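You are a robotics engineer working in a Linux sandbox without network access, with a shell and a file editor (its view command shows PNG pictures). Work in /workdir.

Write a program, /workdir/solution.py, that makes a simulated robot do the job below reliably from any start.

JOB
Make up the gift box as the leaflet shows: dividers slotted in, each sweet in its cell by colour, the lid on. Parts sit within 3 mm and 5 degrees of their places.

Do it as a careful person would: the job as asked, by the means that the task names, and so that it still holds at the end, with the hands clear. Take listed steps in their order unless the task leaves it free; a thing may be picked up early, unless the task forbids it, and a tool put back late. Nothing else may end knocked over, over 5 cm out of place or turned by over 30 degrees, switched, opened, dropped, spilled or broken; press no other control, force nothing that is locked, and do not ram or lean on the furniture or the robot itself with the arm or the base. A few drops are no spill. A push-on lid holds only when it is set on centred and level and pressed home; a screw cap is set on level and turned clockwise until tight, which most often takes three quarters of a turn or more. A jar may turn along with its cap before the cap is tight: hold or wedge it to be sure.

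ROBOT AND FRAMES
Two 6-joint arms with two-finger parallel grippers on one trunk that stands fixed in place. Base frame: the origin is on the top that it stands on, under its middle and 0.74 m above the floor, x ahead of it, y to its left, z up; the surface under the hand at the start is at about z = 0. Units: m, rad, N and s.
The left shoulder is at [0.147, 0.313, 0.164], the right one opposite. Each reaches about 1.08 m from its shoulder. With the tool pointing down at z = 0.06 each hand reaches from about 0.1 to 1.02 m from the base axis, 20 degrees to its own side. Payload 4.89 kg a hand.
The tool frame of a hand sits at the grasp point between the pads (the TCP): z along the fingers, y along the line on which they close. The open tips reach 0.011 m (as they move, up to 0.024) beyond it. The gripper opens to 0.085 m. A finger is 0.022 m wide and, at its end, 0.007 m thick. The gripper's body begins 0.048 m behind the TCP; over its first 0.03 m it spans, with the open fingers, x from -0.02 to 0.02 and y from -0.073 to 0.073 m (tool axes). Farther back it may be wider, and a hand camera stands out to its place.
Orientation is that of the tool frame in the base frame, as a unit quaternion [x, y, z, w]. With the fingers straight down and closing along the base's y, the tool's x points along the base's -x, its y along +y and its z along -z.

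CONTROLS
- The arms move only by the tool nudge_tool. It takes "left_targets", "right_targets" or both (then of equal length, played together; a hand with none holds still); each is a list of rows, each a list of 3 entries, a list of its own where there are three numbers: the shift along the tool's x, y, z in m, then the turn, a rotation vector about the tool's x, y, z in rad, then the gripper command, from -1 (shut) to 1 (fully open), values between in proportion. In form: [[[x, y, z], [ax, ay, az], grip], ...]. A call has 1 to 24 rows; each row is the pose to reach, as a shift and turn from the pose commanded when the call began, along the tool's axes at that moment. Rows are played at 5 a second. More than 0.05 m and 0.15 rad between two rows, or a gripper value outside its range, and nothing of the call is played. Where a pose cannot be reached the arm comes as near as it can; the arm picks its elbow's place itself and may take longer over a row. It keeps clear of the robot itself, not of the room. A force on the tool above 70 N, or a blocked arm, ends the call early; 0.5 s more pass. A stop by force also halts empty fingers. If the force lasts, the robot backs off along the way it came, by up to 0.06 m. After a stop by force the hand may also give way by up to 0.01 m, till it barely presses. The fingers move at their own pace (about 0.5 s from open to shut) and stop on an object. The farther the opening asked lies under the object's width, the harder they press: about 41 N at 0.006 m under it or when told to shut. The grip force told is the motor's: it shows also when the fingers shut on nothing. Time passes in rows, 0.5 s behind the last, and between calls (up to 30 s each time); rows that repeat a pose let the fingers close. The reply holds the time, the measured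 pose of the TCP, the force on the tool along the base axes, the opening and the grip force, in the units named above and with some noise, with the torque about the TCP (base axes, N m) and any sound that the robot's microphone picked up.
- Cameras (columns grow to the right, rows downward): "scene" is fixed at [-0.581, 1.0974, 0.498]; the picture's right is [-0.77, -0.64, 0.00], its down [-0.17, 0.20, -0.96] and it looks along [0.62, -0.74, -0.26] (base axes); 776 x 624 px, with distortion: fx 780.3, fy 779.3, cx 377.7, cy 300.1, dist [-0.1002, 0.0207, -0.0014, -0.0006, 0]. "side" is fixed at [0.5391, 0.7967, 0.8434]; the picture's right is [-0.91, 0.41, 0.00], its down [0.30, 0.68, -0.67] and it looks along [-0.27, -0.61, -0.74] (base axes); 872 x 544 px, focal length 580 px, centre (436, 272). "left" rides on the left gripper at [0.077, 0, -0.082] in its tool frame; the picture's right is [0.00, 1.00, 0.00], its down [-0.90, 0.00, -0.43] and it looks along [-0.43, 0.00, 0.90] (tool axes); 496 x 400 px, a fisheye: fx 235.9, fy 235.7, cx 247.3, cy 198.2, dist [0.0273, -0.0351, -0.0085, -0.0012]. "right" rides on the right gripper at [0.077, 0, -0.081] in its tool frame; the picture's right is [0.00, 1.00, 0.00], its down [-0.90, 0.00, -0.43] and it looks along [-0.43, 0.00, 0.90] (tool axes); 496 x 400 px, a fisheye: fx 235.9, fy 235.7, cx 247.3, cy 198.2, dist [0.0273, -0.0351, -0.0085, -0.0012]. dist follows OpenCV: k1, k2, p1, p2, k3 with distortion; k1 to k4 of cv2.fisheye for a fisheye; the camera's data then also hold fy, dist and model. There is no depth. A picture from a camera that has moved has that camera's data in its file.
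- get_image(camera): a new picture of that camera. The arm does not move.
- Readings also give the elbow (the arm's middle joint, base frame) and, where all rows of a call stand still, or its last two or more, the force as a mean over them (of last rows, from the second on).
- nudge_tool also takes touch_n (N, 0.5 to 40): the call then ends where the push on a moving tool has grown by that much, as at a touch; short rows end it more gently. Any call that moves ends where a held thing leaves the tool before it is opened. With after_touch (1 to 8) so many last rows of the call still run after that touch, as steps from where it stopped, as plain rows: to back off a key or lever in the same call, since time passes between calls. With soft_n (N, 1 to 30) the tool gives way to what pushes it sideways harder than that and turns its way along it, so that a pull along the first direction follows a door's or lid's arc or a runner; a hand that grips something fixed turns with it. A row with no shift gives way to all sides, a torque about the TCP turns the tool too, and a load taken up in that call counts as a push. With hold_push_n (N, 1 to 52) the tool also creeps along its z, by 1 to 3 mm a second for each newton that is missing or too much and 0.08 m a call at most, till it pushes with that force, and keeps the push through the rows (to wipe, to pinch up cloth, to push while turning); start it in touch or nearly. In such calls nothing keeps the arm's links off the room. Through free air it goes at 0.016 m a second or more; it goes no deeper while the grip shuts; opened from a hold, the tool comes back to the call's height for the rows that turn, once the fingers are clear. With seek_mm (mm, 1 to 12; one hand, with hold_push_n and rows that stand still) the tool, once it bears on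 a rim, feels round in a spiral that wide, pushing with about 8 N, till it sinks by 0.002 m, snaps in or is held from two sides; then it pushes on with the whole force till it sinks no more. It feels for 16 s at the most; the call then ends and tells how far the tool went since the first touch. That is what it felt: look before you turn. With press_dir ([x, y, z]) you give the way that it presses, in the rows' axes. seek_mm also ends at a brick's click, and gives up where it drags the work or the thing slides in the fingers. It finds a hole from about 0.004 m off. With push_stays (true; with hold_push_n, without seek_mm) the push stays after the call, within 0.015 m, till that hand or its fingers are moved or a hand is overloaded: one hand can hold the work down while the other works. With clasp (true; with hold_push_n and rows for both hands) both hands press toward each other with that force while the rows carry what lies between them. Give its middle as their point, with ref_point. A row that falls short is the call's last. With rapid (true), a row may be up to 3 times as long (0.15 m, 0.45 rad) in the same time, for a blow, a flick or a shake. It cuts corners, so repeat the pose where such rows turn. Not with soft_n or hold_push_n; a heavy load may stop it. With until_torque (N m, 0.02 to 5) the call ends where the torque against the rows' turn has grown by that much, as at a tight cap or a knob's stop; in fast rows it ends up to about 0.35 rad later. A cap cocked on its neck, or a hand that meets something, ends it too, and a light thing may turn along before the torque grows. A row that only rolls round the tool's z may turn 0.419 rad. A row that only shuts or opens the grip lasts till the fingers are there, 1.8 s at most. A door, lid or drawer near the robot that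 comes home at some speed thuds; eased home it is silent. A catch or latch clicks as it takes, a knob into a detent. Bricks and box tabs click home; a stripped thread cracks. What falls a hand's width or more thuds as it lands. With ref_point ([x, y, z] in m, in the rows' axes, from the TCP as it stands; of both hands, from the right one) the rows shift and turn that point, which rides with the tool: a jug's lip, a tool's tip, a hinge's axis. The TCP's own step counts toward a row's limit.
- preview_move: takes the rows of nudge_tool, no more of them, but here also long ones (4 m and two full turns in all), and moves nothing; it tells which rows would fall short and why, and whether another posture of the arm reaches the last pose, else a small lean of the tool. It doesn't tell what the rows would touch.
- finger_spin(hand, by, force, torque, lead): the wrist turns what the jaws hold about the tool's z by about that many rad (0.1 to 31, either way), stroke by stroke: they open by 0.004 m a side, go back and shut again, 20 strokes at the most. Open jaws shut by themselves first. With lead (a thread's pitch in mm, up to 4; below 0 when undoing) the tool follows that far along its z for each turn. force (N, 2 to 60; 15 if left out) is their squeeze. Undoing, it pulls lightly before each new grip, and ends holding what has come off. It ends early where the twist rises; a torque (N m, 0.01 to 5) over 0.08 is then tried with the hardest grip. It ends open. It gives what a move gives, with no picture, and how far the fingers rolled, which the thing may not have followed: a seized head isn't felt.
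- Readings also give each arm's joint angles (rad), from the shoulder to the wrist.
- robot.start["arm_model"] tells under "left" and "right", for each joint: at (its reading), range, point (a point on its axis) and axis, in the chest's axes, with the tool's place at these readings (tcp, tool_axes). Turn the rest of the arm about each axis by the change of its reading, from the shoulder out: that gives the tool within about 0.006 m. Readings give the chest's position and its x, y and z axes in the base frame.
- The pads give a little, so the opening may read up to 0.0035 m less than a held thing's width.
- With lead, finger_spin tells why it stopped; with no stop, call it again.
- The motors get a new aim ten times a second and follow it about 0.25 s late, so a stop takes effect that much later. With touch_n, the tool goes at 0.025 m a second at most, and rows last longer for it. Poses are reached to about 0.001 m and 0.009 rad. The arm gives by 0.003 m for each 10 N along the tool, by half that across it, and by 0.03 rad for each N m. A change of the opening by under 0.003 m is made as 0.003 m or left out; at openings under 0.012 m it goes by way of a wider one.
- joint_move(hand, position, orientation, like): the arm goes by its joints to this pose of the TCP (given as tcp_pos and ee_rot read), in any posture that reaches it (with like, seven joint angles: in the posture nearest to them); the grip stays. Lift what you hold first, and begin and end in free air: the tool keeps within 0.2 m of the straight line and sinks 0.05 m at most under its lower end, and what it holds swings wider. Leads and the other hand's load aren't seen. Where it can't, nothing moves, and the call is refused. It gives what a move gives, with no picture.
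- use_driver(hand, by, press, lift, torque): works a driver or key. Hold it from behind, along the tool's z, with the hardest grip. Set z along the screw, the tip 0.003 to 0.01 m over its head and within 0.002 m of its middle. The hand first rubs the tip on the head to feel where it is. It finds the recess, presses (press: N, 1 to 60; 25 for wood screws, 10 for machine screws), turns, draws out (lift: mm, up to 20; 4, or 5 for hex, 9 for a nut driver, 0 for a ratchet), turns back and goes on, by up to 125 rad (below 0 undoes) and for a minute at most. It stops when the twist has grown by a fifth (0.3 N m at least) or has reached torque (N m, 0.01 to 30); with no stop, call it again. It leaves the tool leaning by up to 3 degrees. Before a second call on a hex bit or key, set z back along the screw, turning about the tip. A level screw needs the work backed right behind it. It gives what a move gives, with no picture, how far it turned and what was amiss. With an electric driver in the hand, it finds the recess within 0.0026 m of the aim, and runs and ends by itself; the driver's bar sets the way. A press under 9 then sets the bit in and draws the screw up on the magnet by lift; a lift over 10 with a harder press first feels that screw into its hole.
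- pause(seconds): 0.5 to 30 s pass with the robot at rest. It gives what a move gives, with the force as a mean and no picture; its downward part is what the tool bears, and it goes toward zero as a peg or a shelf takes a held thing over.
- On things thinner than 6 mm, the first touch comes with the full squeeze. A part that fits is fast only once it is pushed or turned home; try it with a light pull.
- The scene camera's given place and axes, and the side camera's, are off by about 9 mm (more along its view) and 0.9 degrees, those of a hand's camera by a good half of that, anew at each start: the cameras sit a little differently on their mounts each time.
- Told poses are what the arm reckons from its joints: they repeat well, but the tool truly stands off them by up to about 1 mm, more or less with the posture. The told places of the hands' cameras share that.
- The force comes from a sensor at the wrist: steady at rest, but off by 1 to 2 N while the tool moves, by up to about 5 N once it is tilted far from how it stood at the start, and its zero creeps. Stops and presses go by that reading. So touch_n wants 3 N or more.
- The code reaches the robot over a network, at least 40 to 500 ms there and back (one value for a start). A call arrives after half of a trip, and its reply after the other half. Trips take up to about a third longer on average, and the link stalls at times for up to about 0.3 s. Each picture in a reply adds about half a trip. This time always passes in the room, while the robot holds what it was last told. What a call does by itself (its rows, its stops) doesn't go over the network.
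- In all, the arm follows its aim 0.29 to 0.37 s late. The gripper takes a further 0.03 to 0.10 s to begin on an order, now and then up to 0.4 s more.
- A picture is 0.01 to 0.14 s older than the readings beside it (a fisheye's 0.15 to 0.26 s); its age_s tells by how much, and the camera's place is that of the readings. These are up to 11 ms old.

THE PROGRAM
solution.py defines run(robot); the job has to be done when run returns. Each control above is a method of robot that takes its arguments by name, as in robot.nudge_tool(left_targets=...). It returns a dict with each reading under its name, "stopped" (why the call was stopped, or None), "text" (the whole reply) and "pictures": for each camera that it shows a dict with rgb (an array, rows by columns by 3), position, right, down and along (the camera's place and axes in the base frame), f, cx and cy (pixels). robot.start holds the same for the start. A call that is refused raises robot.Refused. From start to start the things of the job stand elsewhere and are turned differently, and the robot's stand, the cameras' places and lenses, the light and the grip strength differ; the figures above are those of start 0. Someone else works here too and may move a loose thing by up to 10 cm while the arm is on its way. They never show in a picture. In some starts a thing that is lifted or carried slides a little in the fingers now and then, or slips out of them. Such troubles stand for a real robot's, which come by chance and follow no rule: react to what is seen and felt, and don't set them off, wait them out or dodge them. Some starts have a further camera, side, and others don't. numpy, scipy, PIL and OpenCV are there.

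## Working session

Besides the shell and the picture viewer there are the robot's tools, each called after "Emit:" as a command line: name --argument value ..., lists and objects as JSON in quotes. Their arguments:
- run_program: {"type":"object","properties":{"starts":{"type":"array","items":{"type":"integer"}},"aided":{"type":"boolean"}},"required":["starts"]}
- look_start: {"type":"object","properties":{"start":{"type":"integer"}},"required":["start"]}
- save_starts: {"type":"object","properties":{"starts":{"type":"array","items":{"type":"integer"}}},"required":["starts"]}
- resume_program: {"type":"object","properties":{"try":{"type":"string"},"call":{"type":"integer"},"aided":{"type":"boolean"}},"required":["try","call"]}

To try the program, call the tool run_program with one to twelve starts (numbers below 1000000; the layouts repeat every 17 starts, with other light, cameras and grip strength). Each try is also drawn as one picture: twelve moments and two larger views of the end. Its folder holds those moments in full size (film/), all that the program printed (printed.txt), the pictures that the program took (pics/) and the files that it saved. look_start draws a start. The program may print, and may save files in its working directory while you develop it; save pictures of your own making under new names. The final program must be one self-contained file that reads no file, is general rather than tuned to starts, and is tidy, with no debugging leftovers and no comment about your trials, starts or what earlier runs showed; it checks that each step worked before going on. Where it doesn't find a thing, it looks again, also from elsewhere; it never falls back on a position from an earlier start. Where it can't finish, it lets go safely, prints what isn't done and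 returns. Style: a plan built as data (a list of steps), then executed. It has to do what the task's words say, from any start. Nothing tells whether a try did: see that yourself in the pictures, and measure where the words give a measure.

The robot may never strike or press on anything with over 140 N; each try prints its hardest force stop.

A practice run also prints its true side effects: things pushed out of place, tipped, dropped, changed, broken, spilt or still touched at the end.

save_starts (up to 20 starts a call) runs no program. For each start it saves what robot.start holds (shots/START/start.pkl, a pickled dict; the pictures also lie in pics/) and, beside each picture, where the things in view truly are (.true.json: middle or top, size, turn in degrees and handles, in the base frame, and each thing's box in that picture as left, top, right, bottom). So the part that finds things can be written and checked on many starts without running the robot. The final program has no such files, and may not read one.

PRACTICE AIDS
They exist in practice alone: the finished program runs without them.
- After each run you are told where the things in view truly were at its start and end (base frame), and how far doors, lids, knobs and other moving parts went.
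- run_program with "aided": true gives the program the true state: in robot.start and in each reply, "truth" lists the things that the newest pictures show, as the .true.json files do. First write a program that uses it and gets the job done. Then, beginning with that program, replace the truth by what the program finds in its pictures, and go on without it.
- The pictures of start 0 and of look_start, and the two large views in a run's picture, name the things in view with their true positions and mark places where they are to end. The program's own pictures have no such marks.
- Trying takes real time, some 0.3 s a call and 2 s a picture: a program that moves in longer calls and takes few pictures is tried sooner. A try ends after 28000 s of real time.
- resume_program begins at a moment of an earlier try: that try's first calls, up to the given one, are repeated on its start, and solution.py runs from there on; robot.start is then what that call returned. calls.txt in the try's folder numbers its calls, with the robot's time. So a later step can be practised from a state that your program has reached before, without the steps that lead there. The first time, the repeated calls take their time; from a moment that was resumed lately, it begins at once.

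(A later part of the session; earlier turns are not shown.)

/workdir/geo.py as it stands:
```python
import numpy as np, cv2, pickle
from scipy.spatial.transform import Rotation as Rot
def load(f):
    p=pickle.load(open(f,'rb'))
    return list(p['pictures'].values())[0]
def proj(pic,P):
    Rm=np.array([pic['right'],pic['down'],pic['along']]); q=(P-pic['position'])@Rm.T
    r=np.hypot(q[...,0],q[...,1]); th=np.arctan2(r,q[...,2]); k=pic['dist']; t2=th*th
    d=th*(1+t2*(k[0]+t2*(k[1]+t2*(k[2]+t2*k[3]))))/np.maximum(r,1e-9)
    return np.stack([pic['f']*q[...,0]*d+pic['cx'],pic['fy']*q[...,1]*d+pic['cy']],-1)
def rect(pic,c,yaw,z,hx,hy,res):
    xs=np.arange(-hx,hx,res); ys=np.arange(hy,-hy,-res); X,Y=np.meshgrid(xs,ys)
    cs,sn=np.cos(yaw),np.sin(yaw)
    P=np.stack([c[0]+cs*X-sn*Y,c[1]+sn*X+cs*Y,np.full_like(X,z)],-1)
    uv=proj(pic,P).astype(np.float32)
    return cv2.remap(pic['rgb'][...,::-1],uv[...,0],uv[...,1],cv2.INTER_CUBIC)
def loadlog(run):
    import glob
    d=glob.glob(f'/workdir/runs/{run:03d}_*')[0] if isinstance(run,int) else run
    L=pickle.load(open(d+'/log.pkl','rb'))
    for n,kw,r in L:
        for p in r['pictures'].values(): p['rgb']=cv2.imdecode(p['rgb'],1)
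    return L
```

```bash
cd /workdir && cat src/a_head.py src/b_view.py src/c_box.py
```

```text
"""Makes up the gift box as its leaflet shows: dividers, sweets, lid."""
from dataclasses import dataclass, replace
from functools import partial
from itertools import permutations, product

import cv2
import numpy as np
from scipy.spatial.transform import Rotation

# Sizes of the parts, in m. A part's x is its long side, its z points up.
BOX_HALF = np.array([0.111, 0.099])
BOX_INNER = np.array([0.103, 0.091])
BOX_RIM = 0.046
BOX_FLOOR = 0.006
GROOVE = np.array([0.035, 0.031])
CELL = 2 * GROOVE
DIVIDER_HALF = {"long": 0.106, "short": 0.094}
DIVIDER_HEIGHT = 0.024
DIVIDER_THICK = 0.004
RACK_FLOOR = 0.008
PLUG_HALF = np.array([0.1025, 0.0905])
PLUG_WIDTH = 0.01
PLUG_DEPTH = 0.006
LID_TOP = 0.009
HANDLE_HALF = np.array([0.034, 0.007])
HANDLE_TOP = 0.031
SWEET_HEIGHT = 0.031
SWEET_WIDTH = 0.04
TRAY_FLOOR = 0.004

AXES = np.eye(3)
UP = AXES[2]


# ---------------------------------------------------------------- geometry

def wrap(angle, period=2 * np.pi):
    return (angle + period / 2) % period - period / 2


def turn(vector):
    return Rotation.from_rotvec(vector).as_matrix()


def turn_vector(matrix):
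    return Rotation.from_matrix(matrix).as_rotvec()


def continued(vector, last):
    """The rotation vector of the same turn that lies nearest to the last one."""
    other = vector * (1 - 2 * np.pi / max(np.linalg.norm(vector), 1e-9))
    return min((vector, other), key=lambda each: np.linalg.norm(each - last))


def apart(one, other):
    """The distance of two points, seen from above."""
    return float(np.hypot(one[0] - other[0], one[1] - other[1]))


def heading(yaw):
    return np.array([np.cos(yaw), np.sin(yaw), 0.0])


@dataclass(frozen=True)
class Frame:
    """A place and three axes."""
    pos: np.ndarray
    rot: np.ndarray

    @staticmethod
    def flat(x, y, yaw, z=0.0):
        return Frame(np.array([x, y, z], float), turn(yaw * UP))

    @property
    def yaw(self):
        return np.arctan2(self.rot[1, 0], self.rot[0, 0])

    def at_height(self, z):
        return replace(self, pos=np.array([self.pos[0], self.pos[1], z]))

    def facing(self, yaw):
        """The same place of a part that looks alike from both ends, with its x nearest to that yaw."""
        return self if np.cos(self.yaw - yaw) > 0 else self @ Frame.flat(0, 0, np.pi)

    def to_world(self, points):
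        return np.asarray(points) @ self.rot.T + self.pos

    def to_local(self, points):
        return (np.asarray(points) - self.pos) @ self.rot

    def __matmul__(self, other):
        return Frame(self.to_world(other.pos), self.rot @ other.rot)

    def inverse(self):
        return Frame(-self.pos @ self.rot, self.rot.T)

    def moved(self, step):
        """Shifted by step[:3] and turned by step[3:6], along its own axes."""
        return Frame(self.to_world(step[:3]), self.rot @ turn(step[3:6]))


DOWNWARD = np.diag([-1.0, 1.0, -1.0])


@dataclass(frozen=True)
class Pose:
    """A tool pose. The fingers point down, leaning by `lean` toward the heading `yaw` and by `roll` to the
    left of it. The hand's camera lies on the side opposite that heading. The yaw is not wrapped."""
    pos: np.ndarray
    yaw: float
    lean: float = 0.0
    roll: float = 0.0

    @staticmethod
    def of(frame, rough_yaw):
        yaw, pitch, roll = Rotation.from_matrix(frame.rot @ DOWNWARD).as_euler("ZYX")
        return Pose(frame.pos, rough_yaw + wrap(yaw - rough_yaw), -pitch, roll)

    @property
    def angles(self):
        return np.array([self.yaw, self.lean, self.roll])

    @property
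    def frame(self):
        return Frame(self.pos, Rotation.from_euler("ZYX", self.angles * [1, -1, 1]).as_matrix() @ DOWNWARD)

    @property
    def fingers(self):
        return self.frame.rot[:, 2]

    def shifted(self, step):
        return replace(self, pos=self.pos + step)

    def backed(self, distance):
        return self.shifted(-distance * self.fingers)

    def at_height(self, z):
        return replace(self, pos=np.array([self.pos[0], self.pos[1], z]))


def spot(x, y, z, yaw=0.0, lean=0.0):
    return Pose(np.array([x, y, z], float), yaw, lean)


@dataclass
class Block:
    """An obstacle: a cuboid about a frame, grown by `rounding` on all sides."""
    frame: Frame
    half: tuple
    rounding: float = 0.0

    def distance(self, points):
        """How far the nearest of the points is from it; below zero if one lies inside."""
        beyond = np.abs(self.frame.to_local(points)) - self.half
        return (np.linalg.norm(np.maximum(beyond, 0), axis=1) + np.minimum(beyond.max(1), 0)).min() - self.rounding

# ---------------------------------------------------------------- pictures

GREY = np.float32([0.3, 0.5, 0.2])
WOODY = np.float32([0.0, 1.0, -0.7])
RED = np.float32([1.0, -1.0, 0.0])


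def picture_axes(picture):
    axes = np.array([picture["right"], picture["down"], picture["along"]]).T
    return Rotation.from_matrix(axes).as_matrix()


class Camera:
    """A hand's camera: how it sits on the tool, as told and as measured."""

    def __init__(self, picture, tool):
        self.told = tool.inverse() @ Frame(np.asarray(picture["position"]), picture_axes(picture))
        self.mount = self.told
        self.calibrated = False


class View:
    """One fisheye picture, with the tool's pose at that time."""

    def __init__(self, picture, camera, tcp, opening):
        self.camera = camera
        self.rgb = cv2.GaussianBlur(picture["rgb"].astype(np.float32), (0, 0), 0.6)
        self.grey = self.rgb @ GREY
        self.log = np.log(self.rgb + 8)
        self.focal = np.array([picture["f"], picture["fy"]])
        self.centre = np.array([picture["cx"], picture["cy"]])
        self.dist = picture["dist"]
        self.tool = Frame(np.asarray(tcp, float), picture_axes(picture) @ camera.told.rot.T)
        self.clear = self._clear_pixels(opening)

    @property
    def eye(self):
        return self.tool @ self.camera.mount

    def _radius(self, angle):
        k, a2 = self.dist, angle * angle
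        return angle * (1 + a2 * (k[0] + a2 * (k[1] + a2 * (k[2] + a2 * k[3]))))

    def project(self, points, eye=None):
        q = (eye or self.eye).to_local(points)
        r = np.maximum(np.hypot(q[..., 0], q[..., 1]), 1e-9)
        angle = np.minimum(np.arctan2(r, q[..., 2]), 1.35)
        return q[..., :2] * (self._radius(angle) / r)[..., None] * self.focal + self.centre

    def rays(self, pixels):
        d = (np.asarray(pixels, float) - self.centre) / self.focal
        r = np.maximum(np.linalg.norm(d, axis=-1), 1e-9)
        table = np.linspace(0, 1.35, 400)
        angle = np.interp(r, self._radius(table), table)
        local = np.concatenate([d * (np.sin(angle) / r)[..., None], np.cos(angle)[..., None]], -1)
        return local @ self.eye.rot.T

    def on_plane(self, pixels, z):
        rays, origin = self.rays(pixels), self.eye.pos
        return origin + rays * ((z - origin[2]) / np.minimum(rays[..., 2], -1e-3))[..., None]

    def _clear_pixels(self, opening):
        """True where the picture shows the room, not the gripper or the lens's rim."""
        rows, cols = self.grey.shape
        mask = np.zeros((rows, cols), np.uint8)
        cv2.circle(mask, tuple(int(v) for v in self.centre), int(cols / 2) - 6, 1, -1)
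        mask[:3], mask[-3:] = 0, 0
        pad, tip = opening / 2, tip_reach(opening)
        margin = 0.001 if self.camera.calibrated else 0.005
        solids = [(0.011, [(pad, tip), (pad + 0.007, tip), (pad + 0.007, tip - 0.04), (pad, tip - 0.04)]),
                  (0.008, [(pad, tip - 0.006), (pad + 0.013, tip - 0.006), (pad + 0.013, tip - 0.04)]),
                  (0.02, [(pad, tip - 0.04), (pad + 0.013, tip - 0.04), (0.02, -0.07), (0.006, -0.07)]),
                  (0.014, [(pad + 0.01, tip - 0.038), (pad + 0.032, tip - 0.047), (pad + 0.036, -0.085),
                           (0.02, -0.085)]),
                  (0.02, [(0, -0.062), (0.05, -0.062), (0.05, -0.1), (0, -0.1)])]
        for half, corners in solids:
            for side in (1, -1):
                points = [(x, side * y + dy, z + margin) for y, z in corners
                          for x in (half + margin, -half) for dy in (-margin, margin)]
                pixels = self.project(np.array(points), self.camera.mount)
                cv2.fillConvexPoly(mask, cv2.convexHull(pixels.astype(np.int32)), 0)
        return mask.astype(bool)

    def sees(self, pixels):
        rows, cols = self.clear.shape
        u, v = np.rint(pixels[..., 0]).astype(int), np.rint(pixels[..., 1]).astype(int)
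        return self.clear[np.clip(v, 0, rows - 1), np.clip(u, 0, cols - 1)]

    def from_above(self, frame, half, cell, image=None):
        """The picture laid onto the xy plane of `frame`, and where that is valid.
        Columns run along its x and rows along its y, both from -half to half."""
        ticks = np.arange(-round(half / cell), round(half / cell) + 1) * cell
        x, y = np.meshgrid(ticks, ticks)
        pixels = self.project(frame.to_world(np.stack([x, y, 0 * x], -1))).astype(np.float32)
        flat = cv2.remap(self.rgb if image is None else image, pixels[..., 0], pixels[..., 1], cv2.INTER_LINEAR)
        return flat, self.sees(pixels)


def tip_reach(opening):
    """How far the finger tips stand beyond the TCP."""
    return np.sqrt(0.0571 ** 2 - (opening / 2 - 0.005) ** 2) - 0.0325


# ---------------------------------------------------------------- fitting outlines to pictures

class Outline:
    """Edges of a part as sample points. A segment is given by its two ends, the way toward its
    brighter side, and the normals of a face that has to look at the camera and of one that must not.
    Brightness is the mix `tint` of red, green and blue."""

    def __init__(self, segments, tint=GREY, spacing=0.004):
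        samples = []
        for start, end, bright, shown, hidden in segments:
            length = np.linalg.norm(end - start)
            for t in np.linspace(0, 1, max(3, round(length / spacing) + 1)):
                samples.append([start + t * (end - start), (end - start) / length, bright, shown, hidden])
        self.points, self.along, self.bright, self.shown, self.hidden = np.array(samples).transpose(1, 0, 2)
        self.tint = tint


@dataclass
class Matches:
    """The samples of an outline that a picture should show, those that were found, and where."""
    view: View
    visible: np.ndarray
    found: np.ndarray
    pixels: np.ndarray
    normals: np.ndarray

    def misses(self, outline, frame, eye, bloom):
        drawn = self.view.project(frame.to_world(outline.points[self.found]), eye)
        return ((drawn - self.pixels) * self.normals).sum(1) - bloom


def match_edges(view, outline, frame, reach):
    """Looks for each visible sample's edge within `reach` pixels across it."""
    points = frame.to_world(outline.points)
    pixels = view.project(points)
    along = view.project(points + 1e-4 * outline.along @ frame.rot.T) - pixels
    along /= np.linalg.norm(along, axis=1, keepdims=True) + 1e-12
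    normals = along[:, ::-1] * [-1, 1]
    bright = view.project(points + 1e-4 * outline.bright @ frame.rot.T) - pixels
    normals *= np.where((bright * normals).sum(1) < 0, -1, 1)[:, None]
    to_eye = frame.to_local(view.eye.pos) - outline.points
    facing = ((to_eye * outline.shown).sum(1) > 0) & ((to_eye * outline.hidden).sum(1) <= 0)
    visible = np.flatnonzero(facing & view.sees(pixels + 2 * normals) & view.sees(pixels - 2 * normals))
    pixels, along, normals = pixels[visible], along[visible], normals[visible]
    if not len(visible):
        return Matches(view, visible, visible, pixels, normals)

    offsets = np.arange(-reach - 1, reach + 1.01, 0.25)
    profile = 0
    for slide in (-1, 0, 1):
        spots = (pixels[:, None] + offsets[:, None] * normals[:, None] + slide * along[:, None]).astype(np.float32)
        profile = profile + cv2.remap(view.rgb, spots[..., 0], spots[..., 1], cv2.INTER_CUBIC) / 3
    change = profile[:, 5:] - profile[:, :-5]
    slope = change @ outline.tint
    offsets = (offsets[5:] + offsets[:-5]) / 2
    best = np.clip(slope.argmax(1), 1, len(offsets) - 2)
    before, peak, after = (slope[np.arange(len(best)), best + k] for k in (-1, 0, 1))
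    where = offsets[best] + 0.125 * (before - after) / np.minimum(before - 2 * peak + after, -1e-6)
    found = (peak > 3.5) & (peak >= before) & (peak >= after)
    return Matches(view, visible, visible[found], (pixels + where[:, None] * normals)[found], normals[found])


def robust_solve(misses, spread, scale, rounds=4):
    """Gauss-Newton from zero with Cauchy weights; `spread` is each unknown's prior range."""
    spread = np.asarray(spread, float)
    x = np.zeros(len(spread))
    free = np.flatnonzero(spread)
    for _ in range(rounds):
        r = misses(x)
        jacobian = np.stack([(misses(x + 1e-6 * np.eye(len(x))[k]) - r) / 1e-6 for k in free], 1)
        weighted = jacobian / (1 + (r / scale) ** 2)[:, None]
        prior = np.diag((scale / spread[free]) ** 2)
        x[free] -= np.linalg.solve(weighted.T @ jacobian + prior, weighted.T @ r + prior @ x[free])
    return x


@dataclass
class Fit:
    """The support is the share of visible samples that agree with the pictures, and `weakest` is
    the smaller of these shares on the edges along x and on those along y."""
    frame: Frame
    count: int = 0
    support: float = 0.0
    weakest: float = 0.0


ON_TABLE = (0.02, 0.02, 0, 0, 0, 0.2)


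def fit_outline(views, outline, frame, freedom=ON_TABLE, reaches=(6, 3, 2, 1.5), calibrate=False):
    """Moves `frame` till the outline lies on the pictures' edges. With `calibrate`, the mount of
    the views' camera is fitted too."""
    camera = views[0].camera
    spread = [*freedom, 0.3] + [0.005 * calibrate] * 3 + [0.01 * calibrate] * 3
    for reach in reaches:
        matches = [match_edges(view, outline, frame, reach) for view in views]

        def misses(x):
            part, mount = frame.moved(x[:6]), camera.mount.moved(x[7:])
            return np.concatenate([m.misses(outline, part, m.view.tool @ mount, x[6]) for m in matches])

        found = np.concatenate([m.found for m in matches])
        if len(found) < 10:
            return Fit(frame)
        x = robust_solve(misses, spread, max(reach / 4, 0.35))
        agreeing = found[np.abs(misses(x)) < 0.8]
        frame = frame.moved(x[:6])
        if calibrate:
            camera.mount = camera.mount.moved(x[7:])
    visible = np.concatenate([m.visible for m in matches])
    agree, shown = (np.abs(outline.along[samples, :2]).sum(0) for samples in (agreeing, visible))
    return Fit(frame, len(agreeing), len(agreeing) / len(visible), min(agree / np.maximum(shown, 20)))



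# ---------------------------------------------------------------- the parts' outlines

SIDES = [(axis, sign * AXES[axis], AXES[1 - axis]) for axis in (0, 1) for sign in (1, -1)]


def box_outline(with_floor):
    segments = []
    for axis, out, along in SIDES:
        length, groove = BOX_INNER[1 - axis] - 0.005, GROOVE[1 - axis]
        outer = out * BOX_HALF[axis] + BOX_RIM * UP
        segments.append((outer - length * along, outer + length * along, -out, UP, -UP))
        for a, b in ((-length, -groove - 0.006), (0.006 - groove, groove - 0.006), (groove + 0.006, length)):
            for z, bright in ((BOX_RIM, out), (BOX_FLOOR, -out))[:1 + with_floor]:
                inner = out * BOX_INNER[axis] + z * UP
                segments.append((inner + a * along, inner + b * along, bright, -out, -UP))
    return Outline(segments)


def block_segments(half, bottom, top):
    """The silhouette of a dark block."""
    segments = []
    for axis, out, along in SIDES:
        middle, reach = out * half[axis], along * (half[1 - axis] - min(half) / 2)
        segments.append((middle + top * UP - reach, middle + top * UP + reach, out, UP, out))
        segments.append((middle + bottom * UP - reach, middle + bottom * UP + reach, out, out, -UP))
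    return segments


def divider_half(kind):
    return np.array([DIVIDER_HALF[kind], DIVIDER_THICK / 2, DIVIDER_HEIGHT / 2])


def divider_outline(kind, tint):
    """A divider's silhouette from any side."""
    half, segments = divider_half(kind), []
    for i, j, k in permutations(range(3)):
        for shown, hidden in product((AXES[i], -AXES[i]), (AXES[j], -AXES[j])):
            middle, reach = (shown + hidden + UP) * half, AXES[k] * (half[k] - 0.001)
            segments.append((middle - reach, middle + reach, shown + hidden, shown, hidden))
    return Outline(segments, tint)


def lid_outline():
    segments = []
    for axis, out, along in SIDES:
        reach = along * (PLUG_HALF[1 - axis] - PLUG_WIDTH - 0.002)
        for inset, bright in ((0, -out), (PLUG_WIDTH, out)):
            middle = out * (PLUG_HALF[axis] - inset) + PLUG_DEPTH * UP
            segments.append((middle - reach, middle + reach, bright, UP, -UP))
    return Outline(segments + block_segments(HANDLE_HALF, LID_TOP, HANDLE_TOP))


EMPTY_BOX = box_outline(True)
BOX_TOP = box_outline(False)
LID = lid_outline()
DIVIDER_TINT = {"long": np.float32([1, -2, 1]), "short": np.float32([-1, 0, 1])}
DIVIDER = {kind: divider_outline(kind, -0.6 * tint) for kind, tint in DIVIDER_TINT.items()}
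DARK_DIVIDER = {kind: divider_outline(kind, WOODY) for kind in DIVIDER}


# ---------------------------------------------------------------- finding parts

CELL_SIZE = 0.002


def find_bars(view, feature, centre, radius, z, bars, width, contrast, count):
    """Where thin bars, high in the picture `feature`, lie on the plane at height z. Each bar is
    (x, y, half length in x, half length in y, weight). Gives scores and frames, best first."""
    margin = max(np.hypot(abs(x) + dx, abs(y) + dy) for x, y, dx, dy, _ in bars)
    flat, seen = view.from_above(Frame.flat(*centre[:2], 0, z), radius + margin, CELL_SIZE, feature)
    size, kernel = len(flat), int(width / CELL_SIZE) | 1
    ticks = (np.arange(size) - size // 2) * CELL_SIZE
    within = np.hypot(*np.meshgrid(ticks, ticks)) < radius
    found = []
    for yaw in np.radians(np.arange(0, 180, 3)):
        warp = cv2.getRotationMatrix2D((size // 2, size // 2), np.degrees(yaw), 1)
        turned = cv2.warpAffine(flat, warp, (size, size))
        valid = cv2.warpAffine(seen.astype(np.float32), warp, (size, size))
        ridges = [valid * np.tanh(cv2.morphologyEx(cv2.blur(turned, smooth), cv2.MORPH_TOPHAT, across) / contrast)
                  for smooth, across in (((3, 1), np.ones((kernel, 1))), ((1, 3), np.ones((1, kernel))))]
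        score = 0
        for x, y, dx, dy, weight in bars:
            mean = cv2.blur(ridges[int(dy > dx)], (int(2 * dx / CELL_SIZE) | 1, int(2 * dy / CELL_SIZE) | 1))
            score = score + weight * np.roll(mean, (-round(y / CELL_SIZE), -round(x / CELL_SIZE)), (0, 1))
        peaks = np.argwhere(within & (score > 0.25) & (score == cv2.dilate(score, np.ones((9, 15)))))
        for row, col in peaks:
            x, y, _ = Frame.flat(*centre[:2], yaw).to_world([ticks[col], ticks[row], 0])
            found.append((score[row, col], Frame.flat(x, y, yaw)))
    return distinct(found, lambda one, other: alike(one, other, margin), count)


def distinct(found, same, count=6):
    """Of pairs of a score and a frame, the best ones that are not the same as a better one."""
    kept = []
    for score, frame in sorted(found, key=lambda pair: -pair[0]):
        if len(kept) < count and not any(same(frame, other) for _, other in kept):
            kept.append((score, frame))
    return kept


def alike(one, other, length=0.1):
    along, across, _ = np.abs(one.to_local(other.pos))
    return along < length and across < 0.017 and abs(wrap(one.yaw - other.yaw, np.pi)) < 0.35


def stopped_bar(half, half_width, beyond):
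    """For find_bars: a bar of this size that does not go on beyond its ends."""
    ends = [(side * (half + beyond), 0, beyond - 0.004, half_width, -0.3) for side in (1, -1)]
    return [(0, 0, half, half_width, 1.0)] + ends


def best_fit(view, outline, frames, least_support, least_count):
    freedom = ON_TABLE if view.camera.calibrated else (0.02, 0.02, 0.006, 0.015, 0.015, 0.2)
    fits = [fit_outline([view], outline, frame, freedom) for frame in frames]
    fits = [fit for fit in fits if fit.support > least_support and fit.count > least_count]
    return max(fits, key=lambda fit: fit.count, default=None)


def find_box(view, centre, radius):
    x, y = (BOX_HALF + BOX_INNER) / 2
    bars = [(s * x, 0, 0.002, y, 0.25) for s in (1, -1)] + [(0, s * y, x, 0.002, 0.25) for s in (1, -1)]
    frames = [frame for _, frame in find_bars(view, view.log[..., 1], centre, radius, BOX_RIM, bars, 0.018, 0.2, 5)]
    slack = BOX_HALF[0] - BOX_HALF[1]
    frames += [frame @ Frame.flat(sx * slack, sy * slack, np.pi / 2)
               for frame in frames[:1] for sx in (1, -1) for sy in (1, -1)]
    return best_fit(view, BOX_TOP, frames, 0.7, 90)


def find_lid(view, centre, radius):
    bars = stopped_bar(HANDLE_HALF[0], 0.006, 0.012)
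    handles = find_bars(view, view.log @ RED, centre, radius, HANDLE_TOP - 0.005, bars, 0.04, 0.6, 6)
    return best_fit(view, LID, [frame for _, frame in handles], 0.5, 110)


def redness(view, frame):
    """How much redder than its surroundings the top of a divider at `frame` is."""
    along = np.linspace(-0.08, 0.08, 40)[:, None] * AXES[0]
    means = []
    for offset in (DIVIDER_HEIGHT * UP, 0.015 * AXES[1], -0.015 * AXES[1]):
        pixels = view.project(frame.to_world(along + offset))
        u, v = np.rint(pixels[view.sees(pixels)]).astype(int).T
        means.append(np.median(view.log[v, u] @ RED) if len(u) else 0.0)
    return means[0] - max(means[1:])


def find_racked(views, kind, centre, radius):
    """Scores and frames of the dividers of this kind that stand upright in their holder."""
    bars, found = stopped_bar(DIVIDER_HALF[kind], 0.002, 0.01), []
    for view in views:
        feature = {"long": 1.5, "short": -1.0}[kind] * view.log @ RED - np.log(np.maximum(view.rgb @ WOODY, 0) + 10)
        for score, bar in find_bars(view, feature, centre, radius, RACK_FLOOR + 0.018, bars, 0.026, 0.6, 6):
            dark = fit_outline(views, DARK_DIVIDER[kind], bar.at_height(RACK_FLOOR))
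            score += dark.support + fit_outline(views, DIVIDER[kind], dark.frame, reaches=(2, 1.5)).support
            red = max(redness(other, dark.frame) for other in views) > 0.1
            if score > 1.6 and red == (kind == "long"):
                found.append((score, dark.frame))
    return distinct(found, alike)
```

```bash
cd /workdir && cat src/m_hand.py logwrap.py inject.py dev.py
```

```text
# ---------------------------------------------------------------- the hands

FULL_OPENING = 0.085
NARROW_OPENING = 0.014
WRIST_LENGTH = 0.242
TRAVEL_HEIGHT = 0.11
REST_HEIGHT = 0.33
ELBOW_ROOM = 0.31


class Trouble(Exception):
    """A step did not go as it should."""


@dataclass
class Load:
    """What a hand holds: the part's frame in the tool's, and the pose at which to put it back."""
    held: Frame
    origin: Pose


def hand_points(pose, opening):
    """Points on the outside of the fingers, the gripper's body and the camera."""
    tip, pad = tip_reach(opening), opening / 2
    rows = [(0.011, pad, tip), (0.011, pad + 0.007, tip), (0.011, pad + 0.007, tip - 0.025),
            (0.008, pad + 0.012, tip - 0.011), (0.008, pad + 0.012, tip - 0.03), (0.02, pad + 0.012, tip - 0.045),
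            (0.014, pad + 0.032, tip - 0.047), (0.02, 0.01, -0.048), (0.04, 0.02, -0.078)]
    points = [(x, side * y, z) for half, y, z in rows for side in (1, -1) for x in np.linspace(-half, half, 7)]
    return pose.frame.to_world(points + [(x, y, -0.075) for x in (0.06, 0.08, 0.1) for y in (-0.02, 0, 0.02)])


def room(pose, opening, blocks):
    """How far the hand would be from the nearest of the blocks."""
    points = hand_points(pose, opening)
    return min(block.distance(points) for block in blocks)


def room_from_above(pose, opening, blocks):
    return min(room(pose.shifted(height * UP), opening, blocks) for height in np.arange(0, 0.045, 0.006))


def clear_of_back(pose):
    """Whether a leaning wrist stays in front of the leaflet and the wall behind the work."""
    x, _, z = pose.backed(WRIST_LENGTH).pos
    return x < max(pose.pos[0] + 0.02, 0.44 + 0.25 * z)


class Hand:
    def __init__(self, robot, side):
        self.robot, self.side = robot, side
        self.sign = 1 if side == "left" else -1
        self.base = np.array(robot.start["arm_model"][side]["point"][0]) * [1, 1, 0]
        self.rest = spot(0.38, self.sign * 0.55, REST_HEIGHT)
        self.posture = list(robot.start[f"{side}_joint angles"])
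        self.asked_opening = FULL_OPENING
        self.load = None
        self._read(robot.start)
        self.free_force = self.force
        self.camera = Camera(robot.start["pictures"][side], self.tool)

    # ------------------------------------------------------------ readings

    def _read(self, reply):
        def reading(name):
            return np.array(reply[f"{self.side}_{name}"], float)

        self.tool = Frame(reading("tcp_pos"), Rotation.from_quat(reading("ee_rot")).as_matrix())
        self.force = reading("mean force" if f"{self.side}_mean force" in reply else "wrist_force")[2]
        self.torque = reading("torque")
        self.opening, self.squeeze = float(reading("width")), float(reading("grip_force"))
        self.stopped = reply["stopped"]
        joints = reading("joint angles")
        self.pose = Pose.of(self.tool, self.sign * (joints[6] - joints[0]))

    def wait(self):
        self._read(self.robot.pause(seconds=0.6))

    def tare(self):
        self.wait()
        self.free_force = self.force

    @property
    def push(self):
        """How hard the tool presses down."""
        return self.force - self.free_force

    @property
    def gripping(self):
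        return self.squeeze > 0.5 and self.opening > 0.002

    def look(self):
        picture = self.robot.get_image(camera=self.side)["pictures"][self.side]
        return View(picture, self.camera, self.tool.pos, self.opening)

    def off(self, pose):
        """How far the tool, or a point beside it, is from where it would be at that pose."""
        return np.linalg.norm([*(pose.pos - self.pose.pos), *((pose.angles - self.pose.angles) * [0.1, 0.1, 0.03])])

    # ------------------------------------------------------------ planning

    def neutral_yaw(self, pos):
        """The yaw at which the last joint stands in the middle of its range."""
        x, y = (pos - self.base)[:2]
        return np.arctan2(y, x) + self.sign * np.arcsin(min(1.0, 0.134 / np.hypot(x, y)))

    def easy_yaw(self, pos, yaw, period=np.pi):
        neutral = self.neutral_yaw(pos)
        return neutral + wrap(yaw - neutral, period)

    def pose_for(self, tool):
        pose = Pose.of(tool, 0)
        return replace(pose, yaw=self.easy_yaw(pose.pos, pose.yaw, 2 * np.pi))

    def twist(self, pose):
        return abs(pose.yaw - self.neutral_yaw(pose.pos))

    def outward(self, pos):
        return heading(np.arctan2(pos[1] - self.base[1], pos[0] - self.base[0]))

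    def viewpoint(self, eye, target):
        """A pose within reach that brings the camera near to `eye`, with a clear view of the target."""
        eye = np.minimum(eye + max(0.19 - apart(eye, self.base), 0) * self.outward(eye), [0.41, 1, 1])
        x, y, _ = outward = self.outward(eye)
        best = np.clip(np.arctan2((target - eye) @ outward, eye[2] - target[2]) - 0.3, -0.5, 0)
        poses = [spot(0, 0, 0, np.arctan2(y, x), lean) for lean in (best, best - 0.25, best + 0.2, -0.75)]
        return next(filter(self.can_reach, (pose.shifted(eye - (pose.frame @ self.camera.mount).pos)
                                            for pose in poses)), None)

    def _wide(self, pose):
        return pose.shifted(max(ELBOW_ROOM - apart(pose.pos, self.base), 0) * self.outward(pose.pos))

    def routes(self, goal):
        """Ways to the goal, as lists of poses: over the things on the table and around the arm's own foot.
        An empty hand straightens up to turn, and one that carries something turns well in front of the leaflet."""
        start, end = (pose.at_height(max(pose.pos[2], 0 if self.load else TRAVEL_HEIGHT)) for pose in (self.pose, goal))
        turning = abs(start.yaw - end.yaw) > 0.5
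        if apart(start.pos, end.pos) < 0.12 and not turning:
            return [[start, end, goal]]
        first, last = self._wide(start), self._wide(end)
        if self.load and turning:
            x, y, z = (first.pos + last.pos) / 2
            pivots = [(min(x, 0.32), y, z), (0.32, 0, z), (0.32, -0.12 * self.sign, z)]
            middles = [[self._wide(replace(pose, pos=np.array(pivot))) for pose in (first, last)] for pivot in pivots]
        else:
            middles = [[replace(pose, lean=max(pose.lean, -0.3)) for pose in (first, last) if turning]]
        return [[start, first, *middle, last, end, goal] for middle in middles]

    def _path(self, poses, stride, swing):
        path, last = [], self.pose
        for pose in poses:
            steps = max(np.linalg.norm(pose.pos - last.pos) / stride, np.abs(pose.angles - last.angles).sum() / swing)
            for t in np.linspace(0, 1, int(np.ceil(steps)) + 1)[1:]:
                path.append(Pose((1 - t) * last.pos + t * pose.pos, *((1 - t) * last.angles + t * pose.angles)))
            last = pose
        return path or [last]

    def _row(self, frame, origin):
        grip = float(np.clip(2 * self.asked_opening / FULL_OPENING - 1, -1, 1))
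        step = origin.inverse() @ frame
        return [step.pos.tolist(), turn_vector(step.rot).tolist(), grip]

    def _passable(self, poses):
        rows, last = [], np.zeros(3)
        for pose in self._path(poses, 0.4, 0.8):
            shift, turned, grip = self._row(pose.frame, self.tool)
            last = continued(np.array(turned), last)
            rows.append([shift, last.tolist(), grip])
        try:
            return "fall short" not in self.robot.preview_move(**{self.side + "_targets": rows})["text"]
        except self.robot.Refused:
            return False

    def can_reach(self, goal, *further):
        """Whether the arm can travel to the goal and go on through the further poses."""
        return (all(clear_of_back(pose) for pose in (goal, *further))
                and any(self._passable([*route, *further]) for route in self.routes(goal)))

    def can_pick(self, pose, lift):
        """Whether the arm can come down onto the pose and rise again, with a little to spare."""
        spare = pose.shifted(-0.004 * self.outward(pose.pos))
        return self.twist(pose) < 3.3 and self.can_reach(pose.shifted(lift * UP), spare, spare.shifted(lift * UP))

    # ------------------------------------------------------------ moving

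    def _send(self, rows, **options):
        try:
            self._read(self.robot.nudge_tool(**{self.side + "_targets": rows}, **options))
        except self.robot.Refused as refusal:
            raise Trouble(f"the {self.side} hand could not move: {refusal}") from refusal

    def _play(self, rows, **options):
        self._send(rows, **options)
        if self.load and not self.gripping:
            raise Trouble(f"it has slipped out of the {self.side} hand")
        if self.stopped and "as much as was asked" not in self.stopped:
            raise Trouble(f"the {self.side} hand was stopped: {self.stopped}")

    def go(self, *poses, stride=0.03, **options):
        """Moves through the poses on straight lines. False if it ends early, at a touch that was asked for."""
        path, origin = self._path(poses, stride, 0.11), self.tool
        while path:
            part, path = path[:22], path[22:]
            rows = [self._row(pose.frame, origin) for pose in part]
            self._play(rows + rows[-1:] * (not path), **options)
            if self.stopped:
                return False
            origin = part[-1].frame
        if self.off(poses[-1]) > 0.008:
            raise Trouble(f"the {self.side} hand fell short of {poses[-1].pos.round(3)}")
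        return True

    def travel(self, goal):
        *others, last = self.routes(goal)
        self.go(*next(filter(self._passable, others), last))

    def untangle(self):
        """Goes to rest by the joints if no straight way leads there."""
        if not self.can_reach(self.rest):
            orientation = Rotation.from_matrix(self.rest.frame.rot).as_quat().tolist()
            try:
                self._read(self.robot.joint_move(hand=self.side, position=self.rest.pos.tolist(),
                                                 orientation=orientation, like=self.posture))
            except self.robot.Refused as refusal:
                raise Trouble(f"the {self.side} arm could not get free: {refusal}") from refusal

    def settle(self, pose, tolerance=0.0008):
        """Goes to a pose nearby, and corrects till it is there as exactly as the arm can."""
        for attempt in range(5):
            if self.off(pose) < tolerance + 0.0001 * attempt:
                return
            self.go(pose, stride=0.01)

    def nudge(self, steps):
        """Plays steps (x, y, z, yaw), each along the base's axes and from where the tool stands now."""
        self._play([self._row(Frame(self.tool.pos + step[:3], turn(step[3] * UP) @ self.tool.rot), self.tool)
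                    for step in np.asarray(steps, float)])

    def lower(self, depth):
        self.nudge([(0, 0, -depth, 0)] * 3)

    def rise(self, height):
        self.nudge([(0, 0, height * t * t, 0) for t in np.linspace(0.2, 1, 7)] + [(0, 0, height, 0)])

    def press_down(self, force, lowest, step):
        """Lowers the tool step by step till it presses with that force. False if it gets to `lowest`
        first, or as low as the arm can."""
        for _ in range(int(1.5 * (self.pose.pos[2] - lowest) / step) + 12):
            if self.push >= force or self.pose.pos[2] < lowest:
                break
            self.lower(step)
        return self.push >= force

    def drag(self, top, yaw, step):
        """Lays the finger tips lightly on a thing's top and draws it along. False if no top is at that height."""
        self.asked_opening = NARROW_OPENING
        pose = Pose(top + tip_reach(self.asked_opening) * UP, yaw)
        self.travel(pose.at_height(max(pose.pos[2] + 0.02, 0.082)))
        self.settle(pose.at_height(max(pose.pos[2] + 0.012, 0.074)))
        self.tare()
        free = self.go(pose.shifted(0.004 * UP), stride=0.002, touch_n=3)
        touched = free and self.press_down(1.5, pose.pos[2] - 0.006, 0.0006)
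        note('drag', free, touched, (self.pose.pos - pose.pos) * 1000, self.push, step * 1000)
        if touched:
            self.nudge([(*(t * step[:2]), 0, 0) for t in [*np.linspace(0.1, 1, 10), 1, 1]])
        self.rise(max(0.04, 0.09 - self.pose.pos[2]))
        return touched

    def move_fingers(self, opening):
        """False if they were stopped on their way."""
        self.asked_opening = opening
        self._send([self._row(self.tool, self.tool)] * 3)
        return not self.stopped

    def set_opening(self, opening):
        if not any(self.move_fingers(opening) for _ in range(3)):
            raise Trouble(f"the {self.side} fingers were stopped: {self.stopped}")

    def let_go(self, play):
        self.load = None
        self.set_opening(self.opening + play)

# ---- development logging ----
import pickle as _pk, traceback as _tb
class _Over(Exception): pass
class _Log:
    def __init__(s, robot):
        s._r = robot; s.log = []; s.Refused = robot.Refused; s.n = 0
        s.start = robot.start; s._add('start', {}, robot.start)
    def _add(s, name, kw, r):
        q = {k: v for k, v in r.items() if k != 'pictures'}
        q['pictures'] = {c: dict(p, rgb=cv2.imencode('.png', p['rgb'])[1]) for c, p in r.get('pictures', {}).items() if c in ('left', 'right') or name != 'start'}
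        s.log.append((name, kw, q))
    def __getattr__(s, name):
        f = getattr(s._r, name)
        def g(**kw):
            s.n += 1
            if s.n > globals().get('BUDGET', 1500): raise _Over()
            try: r = f(**kw)
            except s.Refused as e:
                print('REFUSED', name, e); raise
            s._add(name, kw, r)
            return r
        return g
_NOTES = []
def note(*a):
    def f(x):
        if isinstance(x, np.ndarray): return np.array2string(x, precision=3 if np.abs(x).max() < 0.5 else 1, suppress_small=True, separator=',').replace(' ', '')
        if isinstance(x, (float, np.floating)): return f'{x:.3f}'
        if isinstance(x, tuple): return ' '.join(map(f, x))
        return str(x)
    _NOTES.append(f'{len(LOG.log) - 1} ' + f(a))
_run = run
def run(robot):
    global LOG
    LOG = _Log(robot)
    try: _run(LOG)
    except _Over: print('OVER BUDGET')
    finally: _pk.dump(LOG.log, open('log.pkl', 'wb')); open('notes.txt', 'w').write('\n'.join(_NOTES) + '\n')

# ---- fault injection (development only): the fingers open by themselves during a carry ----
import zlib as _z
_RND = None
_send0 = Hand._send
_step = {'name': '', 'left': 0, 'count': None, 'load': None}
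_carry0 = carry_out
def carry_out(bench, name, action, arguments):
    global _RND
    if _RND is None: _RND = np.random.default_rng(_z.crc32(bench.left.robot.start['pictures']['left']['rgb'].tobytes()) + SEED)
    p = [v for k, v in FAULTS.items() if k in name and not name.startswith('check')]
    _step.update(name=name, left=int(bool(p) and _RND.random() < p[0]), count=None, load=None)
    return _carry0(bench, name, action, arguments)
def _send1(self, rows, **options):
    if self.load and _step['left'] and not options:
        if _step['count'] is None: _step['count'] = int(_RND.integers(*ROWS))
        shifts = np.diff([[0] * 6] + [r[0] + list(np.array(r[1]) * 0.25) for r in rows], axis=0)
        for k, s in enumerate(shifts):
            if np.linalg.norm(s) > 0.006:
                _step['count'] -= 1
                if _step['count'] <= 0:
                    _step['left'] = 0
                    wide = min(1, 2 * (self.opening + 0.006) / 0.085 - 1)
                    k = min(k, 18)
                    tail = [rows[min(k + j, len(rows) - 1)] for j in range(3)]
                    _send0(self, rows[:k] + [[r[0], r[1], wide] for r in tail] + [[*tail[-1][:2], wide]] * 2)
                    _send0(self, [[[0, 0, 0], [0, 0, 0], rows[0][2]]] * 3)
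                    note('INJECT', self.tool.pos * 1000, self.gripping); print('INJECT', _step['name'], self.tool.pos.round(3))
                    if self.gripping: raise Trouble('inject failed')
                    return
    _send0(self, rows, **options)
Hand._send = _send1
from lib import *
from geo import loadlog
from mont import mont
import pickle, json, glob
def toolof(r,side): return Frame(np.array(r[side+'_tcp_pos']),Rotation.from_quat(r[side+'_ee_rot']).as_matrix())
def views(run,cams=None):
    """{index: View}; cameras are built from the first picture of each side"""
    L=loadlog(run); cams={} if cams is None else cams; out={}; last=None
    for i,(n,kw,r) in enumerate(L):
        if 'left_tcp_pos' in r: last=r
        for side,p in r['pictures'].items():
            if side not in ('left','right'): continue
            if side not in cams: cams[side]=Camera(p,toolof(last,side))
            v=View(p,cams[side],last[side+'_tcp_pos'],last[side+'_width']); v.side=side; v.truth=r.get('truth'); v.raw=p['rgb']; v.opening=last[side+'_width']
            if n=='get_image': out[i]=v
    return out,cams,L
def top(v,frame,hx,hy,cell,img=None):
    x,y=np.meshgrid(np.arange(-hx,hx,cell),np.arange(hy,-hy,-cell))
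    uv=v.project(frame.to_world(np.stack([x,y,0*x],-1))).astype(np.float32)
    return cv2.remap(v.raw[...,::-1].copy() if img is None else img,uv[...,0],uv[...,1],cv2.INTER_CUBIC)
def draw(v,outline=None,frame=None,s=2,im=None,col=(0,255,0),gamma=0.8):
    if im is None: im=cv2.resize((255*(v.raw[...,::-1]/255.)**gamma).astype(np.uint8),None,fx=s,fy=s,interpolation=cv2.INTER_CUBIC)
    if outline is not None:
        for p in v.project(frame.to_world(outline.points if hasattr(outline,'points') else outline)):
            cv2.circle(im,(int((p[0]+.5)*s),int((p[1]+.5)*s)),1,col,-1)
    return im
def shot(s,side):
    S=pickle.load(open(f'shots/{s}/start.pkl','rb')); p=S['pictures'][side]
    v=View(p,Camera(p,toolof(S,side)),S[side+'_tcp_pos'],S[side+'_width']); v.raw=p['rgb']
    T=[]
    for fn in glob.glob(f'shots/{s}/pics/*.true.json'):
        J=json.load(open(fn)); J=J if isinstance(J,list) else J.get('things',J)
        for t in J:
            if not any(u['name']==t['name'] and u['centre']==t['centre'] for u in T): T.append(t)
    v.truth=T
    return v
def err(frame,T,name):
    c=[t for t in T if t['name'].startswith(name)]
    if not c: return None
    t=min(c,key=lambda t:np.hypot(*(np.array(t['centre'][:2])-frame.pos[:2])))
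    F=Frame.flat(*t['centre'][:2],np.radians(t['yaw']))
    return (F.to_local(frame.pos)[:2]*1000).round(1).tolist(),round(float(np.degrees(wrap(frame.yaw-F.yaw,np.pi))),1)
_cal={}
def survey(s):
    V,cams,L=views(f'runs/012_start{s}'); k=sorted(V); W=[V[i] for i in k]
    b=[t for t in W[3].truth if 'wooden' in t['name']][0]; box=Frame.flat(*b['centre'][:2],np.radians(b['yaw']))
    moved=s in (2,4,8,9,14)
    f=fit_outline(W[2:7] if moved else W[1:5],EMPTY_BOX,box,reaches=(12,8,4,2.5,2,1.5),calibrate=True)
    g=fit_outline(W[8:12],EMPTY_BOX,box,reaches=(12,8,4,2.5,2,1.5),calibrate=True)
    for c in cams.values(): c.calibrated=True
    for v in W: v.clear=v._clear_pixels(v.opening)
    return W
STARTS=[1, 2, 3, 4, 7, 8, 9, 10, 11, 12, 14, 15]
def jobviews(run):
    """views of a job run, calibrated from its own calibration pictures"""
    V,cams,L=views(run); notes=open(run+'/notes.txt').read().splitlines()
    for line in notes:
        w=line.split()
        if len(w)>2 and w[1]=='calib' and float(w[2])>0.8:
            k=[i for i in sorted(V) if i<=int(w[0])][-4:]; W=[V[i] for i in k]
            f=find_box(W[2],(0.33,-0.03),0.25)
            if W[0].truth:
                b=[t for t in W[2].truth if 'wooden' in t['name']][0]; box=Frame.flat(*b['centre'][:2],np.radians(b['yaw']))
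            else: box=Frame.flat(*f.frame.pos[:2],f.frame.yaw)
            fit_outline(W,EMPTY_BOX,box,reaches=(12,8,4,2.5,2,1.5),calibrate=True); W[0].camera.calibrated=True
    for v in V.values(): v.clear=v._clear_pixels(v.opening)
    return V,L
def drops():
    D=pickle.load(open('v/drops.pkl','rb'))
    for d in D:
        for v in d[4]: v.rgb=v.rgb.astype(np.float32); v.grey=v.rgb@GREY; v.log=np.log(v.rgb+8)
    return D
def stored(name):
    for run,i,d,png in pickle.load(open(name,'rb')):
        v=View.__new__(View); v.__dict__.update(d); v.raw=cv2.imdecode(png,1)
        v.rgb=cv2.GaussianBlur(v.raw.astype(np.float32),(0,0),0.6); v.grey=v.rgb@GREY; v.log=np.log(v.rgb+8); v.clear=v._clear_pixels(v.opening)
        yield run,i,v
def mkview(d,png):
    v=View.__new__(View); v.__dict__.update(d); v.raw=cv2.imdecode(png,1)
    v.rgb=cv2.GaussianBlur(v.raw.astype(np.float32),(0,0),0.6); v.grey=v.rgb@GREY; v.log=np.log(v.rgb+8); v.clear=v._clear_pixels(v.opening); return v
def surveys(name='v/surveys.pkl',sel=None):
    for j,(run,e,vs,T) in enumerate(pickle.load(open(name,'rb'))):
        if sel is None or j in sel: yield j,run,e,[mkview(d,png) for k,d,png in vs],T
```

```bash
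cd /workdir && ls runs/027_start2001 runs/027_start2001/pics | head -60; cat runs/027_start2001/printed.txt; head -40 runs/027_start2001/calls.txt | cut -c1-200; cat runs/027_start2001/pics/009_left.json; cat mont.py
```

```text
runs/027_start2001:
calls.txt
film
film.png
pics
printed.txt
solution.py

runs/027_start2001/pics:
000_left.json
000_left.png
000_right.json
000_right.png
000_scene.json
000_scene.png
000_side.json
000_side.png
009_left.json
009_left.png
011_left.json
011_left.png
014_left.json
014_left.png
016_left.json
016_left.png
019_left.json
019_left.png
029_left.json
029_left.png
032_left.json
032_left.png
034_left.json
034_left.png
037_left.json
037_left.png
039_left.json
039_left.png
050_left.json
050_left.png
052_left.json
052_left.png
055_left.json
055_left.png
058_left.json
058_left.png
060_left.json
060_left.png
071_left.json
071_left.png
073_left.json
073_left.png
076_left.json
076_left.png
079_left.json
079_left.png
081_left.json
081_left.png
092_left.json
092_left.png
094_left.json
look at the box with the left hand: the pictures of the box do not agree
look at the box with the left hand: the pictures of the box do not agree
look at the box with the left hand: the pictures of the box do not agree
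look at the box with the left hand: the pictures of the box do not agree
look at the box with the left hand: the pictures of the box do not agree
look at the box with the left hand: the pictures of the box do not agree
look at the box with the left hand: the pictures of the box do not agree
look at the box with the left hand: the pictures of the box do not agree
look at the box with the left hand: the pictures of the box do not agree
look at the box with the left hand: the pictures of the box do not agree
Not done: look at the box with the left hand; look at the box with the right hand; slot in the first long divider; slot in the second long divider; slot in the first short divider; slot in the second short divider; put the pink sweet in row 1, cell 1; put the green sweet in row 1, cell 2; put the purple sweet in row 1, cell 3; put the white sweet in row 2, cell 1; put the yellow sweet in row 2, cell 2; put the white sweet in row 2, cell 3; put the purple sweet in row 3, cell 1; put the green sweet in row 3, cell 2; put the pink sweet in row 3, cell 3; check the pink sweet in row 1, cell 1; check the green sweet in row 1, cell 2; check the purple sweet in row 1, cell 3; check the white sweet in row 2, cell 1; check the yellow sweet in row 2, cell 2; check the white sweet in row 2, cell 3; check the purple sweet in row 3, cell 1; check the green sweet in row 3, cell 2; check the pink sweet in row 3, cell 3; put the lid on
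1 1.6 s nudge_tool
2 5.1 s nudge_tool
3 6.5 s nudge_tool
4 9.6 s nudge_tool
5 9.7 s preview_move
6 14.7 s nudge_tool
7 14.8 s get_image
8 19.6 s nudge_tool
9 19.7 s get_image
10 23.6 s nudge_tool
11 23.7 s get_image
12 28.4 s nudge_tool
13 28.5 s get_image
14 32.7 s nudge_tool
15 32.8 s get_image
16 34.1 s pause
17 36.1 s nudge_tool
18 37.2 s nudge_tool
19 37.3 s preview_move
20 38.5 s pause
21 38.6 s preview_move
22 38.7 s preview_move
23 40.6 s nudge_tool
24 40.7 s get_image
25 45.5 s nudge_tool
26 45.6 s get_image
27 49.6 s nudge_tool
28 49.7 s get_image
29 54.3 s nudge_tool
30 54.4 s get_image
31 58.6 s nudge_tool
32 58.7 s get_image
33 60.1 s pause
34 62.0 s nudge_tool
35 63.2 s nudge_tool
36 63.3 s preview_move
37 64.5 s pause
38 64.6 s preview_move
39 64.7 s preview_move
40 66.6 s nudge_tool
{"position": [0.2992, -0.0297, 0.3534], "right": [-0.001, 1.0, 0.0028], "down": [0.9701, 0.0002, 0.2427], "along": [0.2427, 0.003, -0.9701], "f": 235.9, "cx": 247.3, "cy": 198.2, "fy": 235.7, "dist": [0.0273, -0.0351, -0.0085, -0.0012], "model": "fisheye", "age_s": 0.223}import sys,cv2,numpy as np
def mont(files,cols,out,scale=1.0,labels=None):
    ims=[cv2.imread(f) if isinstance(f,str) else f for f in files]
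    h=max(i.shape[0] for i in ims); w=max(i.shape[1] for i in ims)
    rows=(len(ims)+cols-1)//cols
    M=np.zeros((rows*h,cols*w,3),np.uint8)
    for k,i in enumerate(ims):
        r,c=divmod(k,cols); M[r*h:r*h+i.shape[0],c*w:c*w+i.shape[1]]=i
        if labels: cv2.putText(M,str(labels[k]),(c*w+3,r*h+18),0,0.6,(0,255,0),2)
    if scale!=1: M=cv2.resize(M,None,fx=scale,fy=scale,interpolation=cv2.INTER_AREA if scale<1 else cv2.INTER_CUBIC)
    cv2.imwrite(out,M)
if __name__=='__main__':
    mont(sys.argv[4:],int(sys.argv[1]),sys.argv[3],float(sys.argv[2]),[f.split('/')[-1] for f in sys.argv[4:]])
```

```bash
cd /workdir && P=runs/027_start2001/pics; python3 mont.py 3 1 v/a.png $P/009_left.png $P/011_left.png $P/014_left.png $P/016_left.png $P/019_left.png $P/029_left.png
```

```text
(no output)
```

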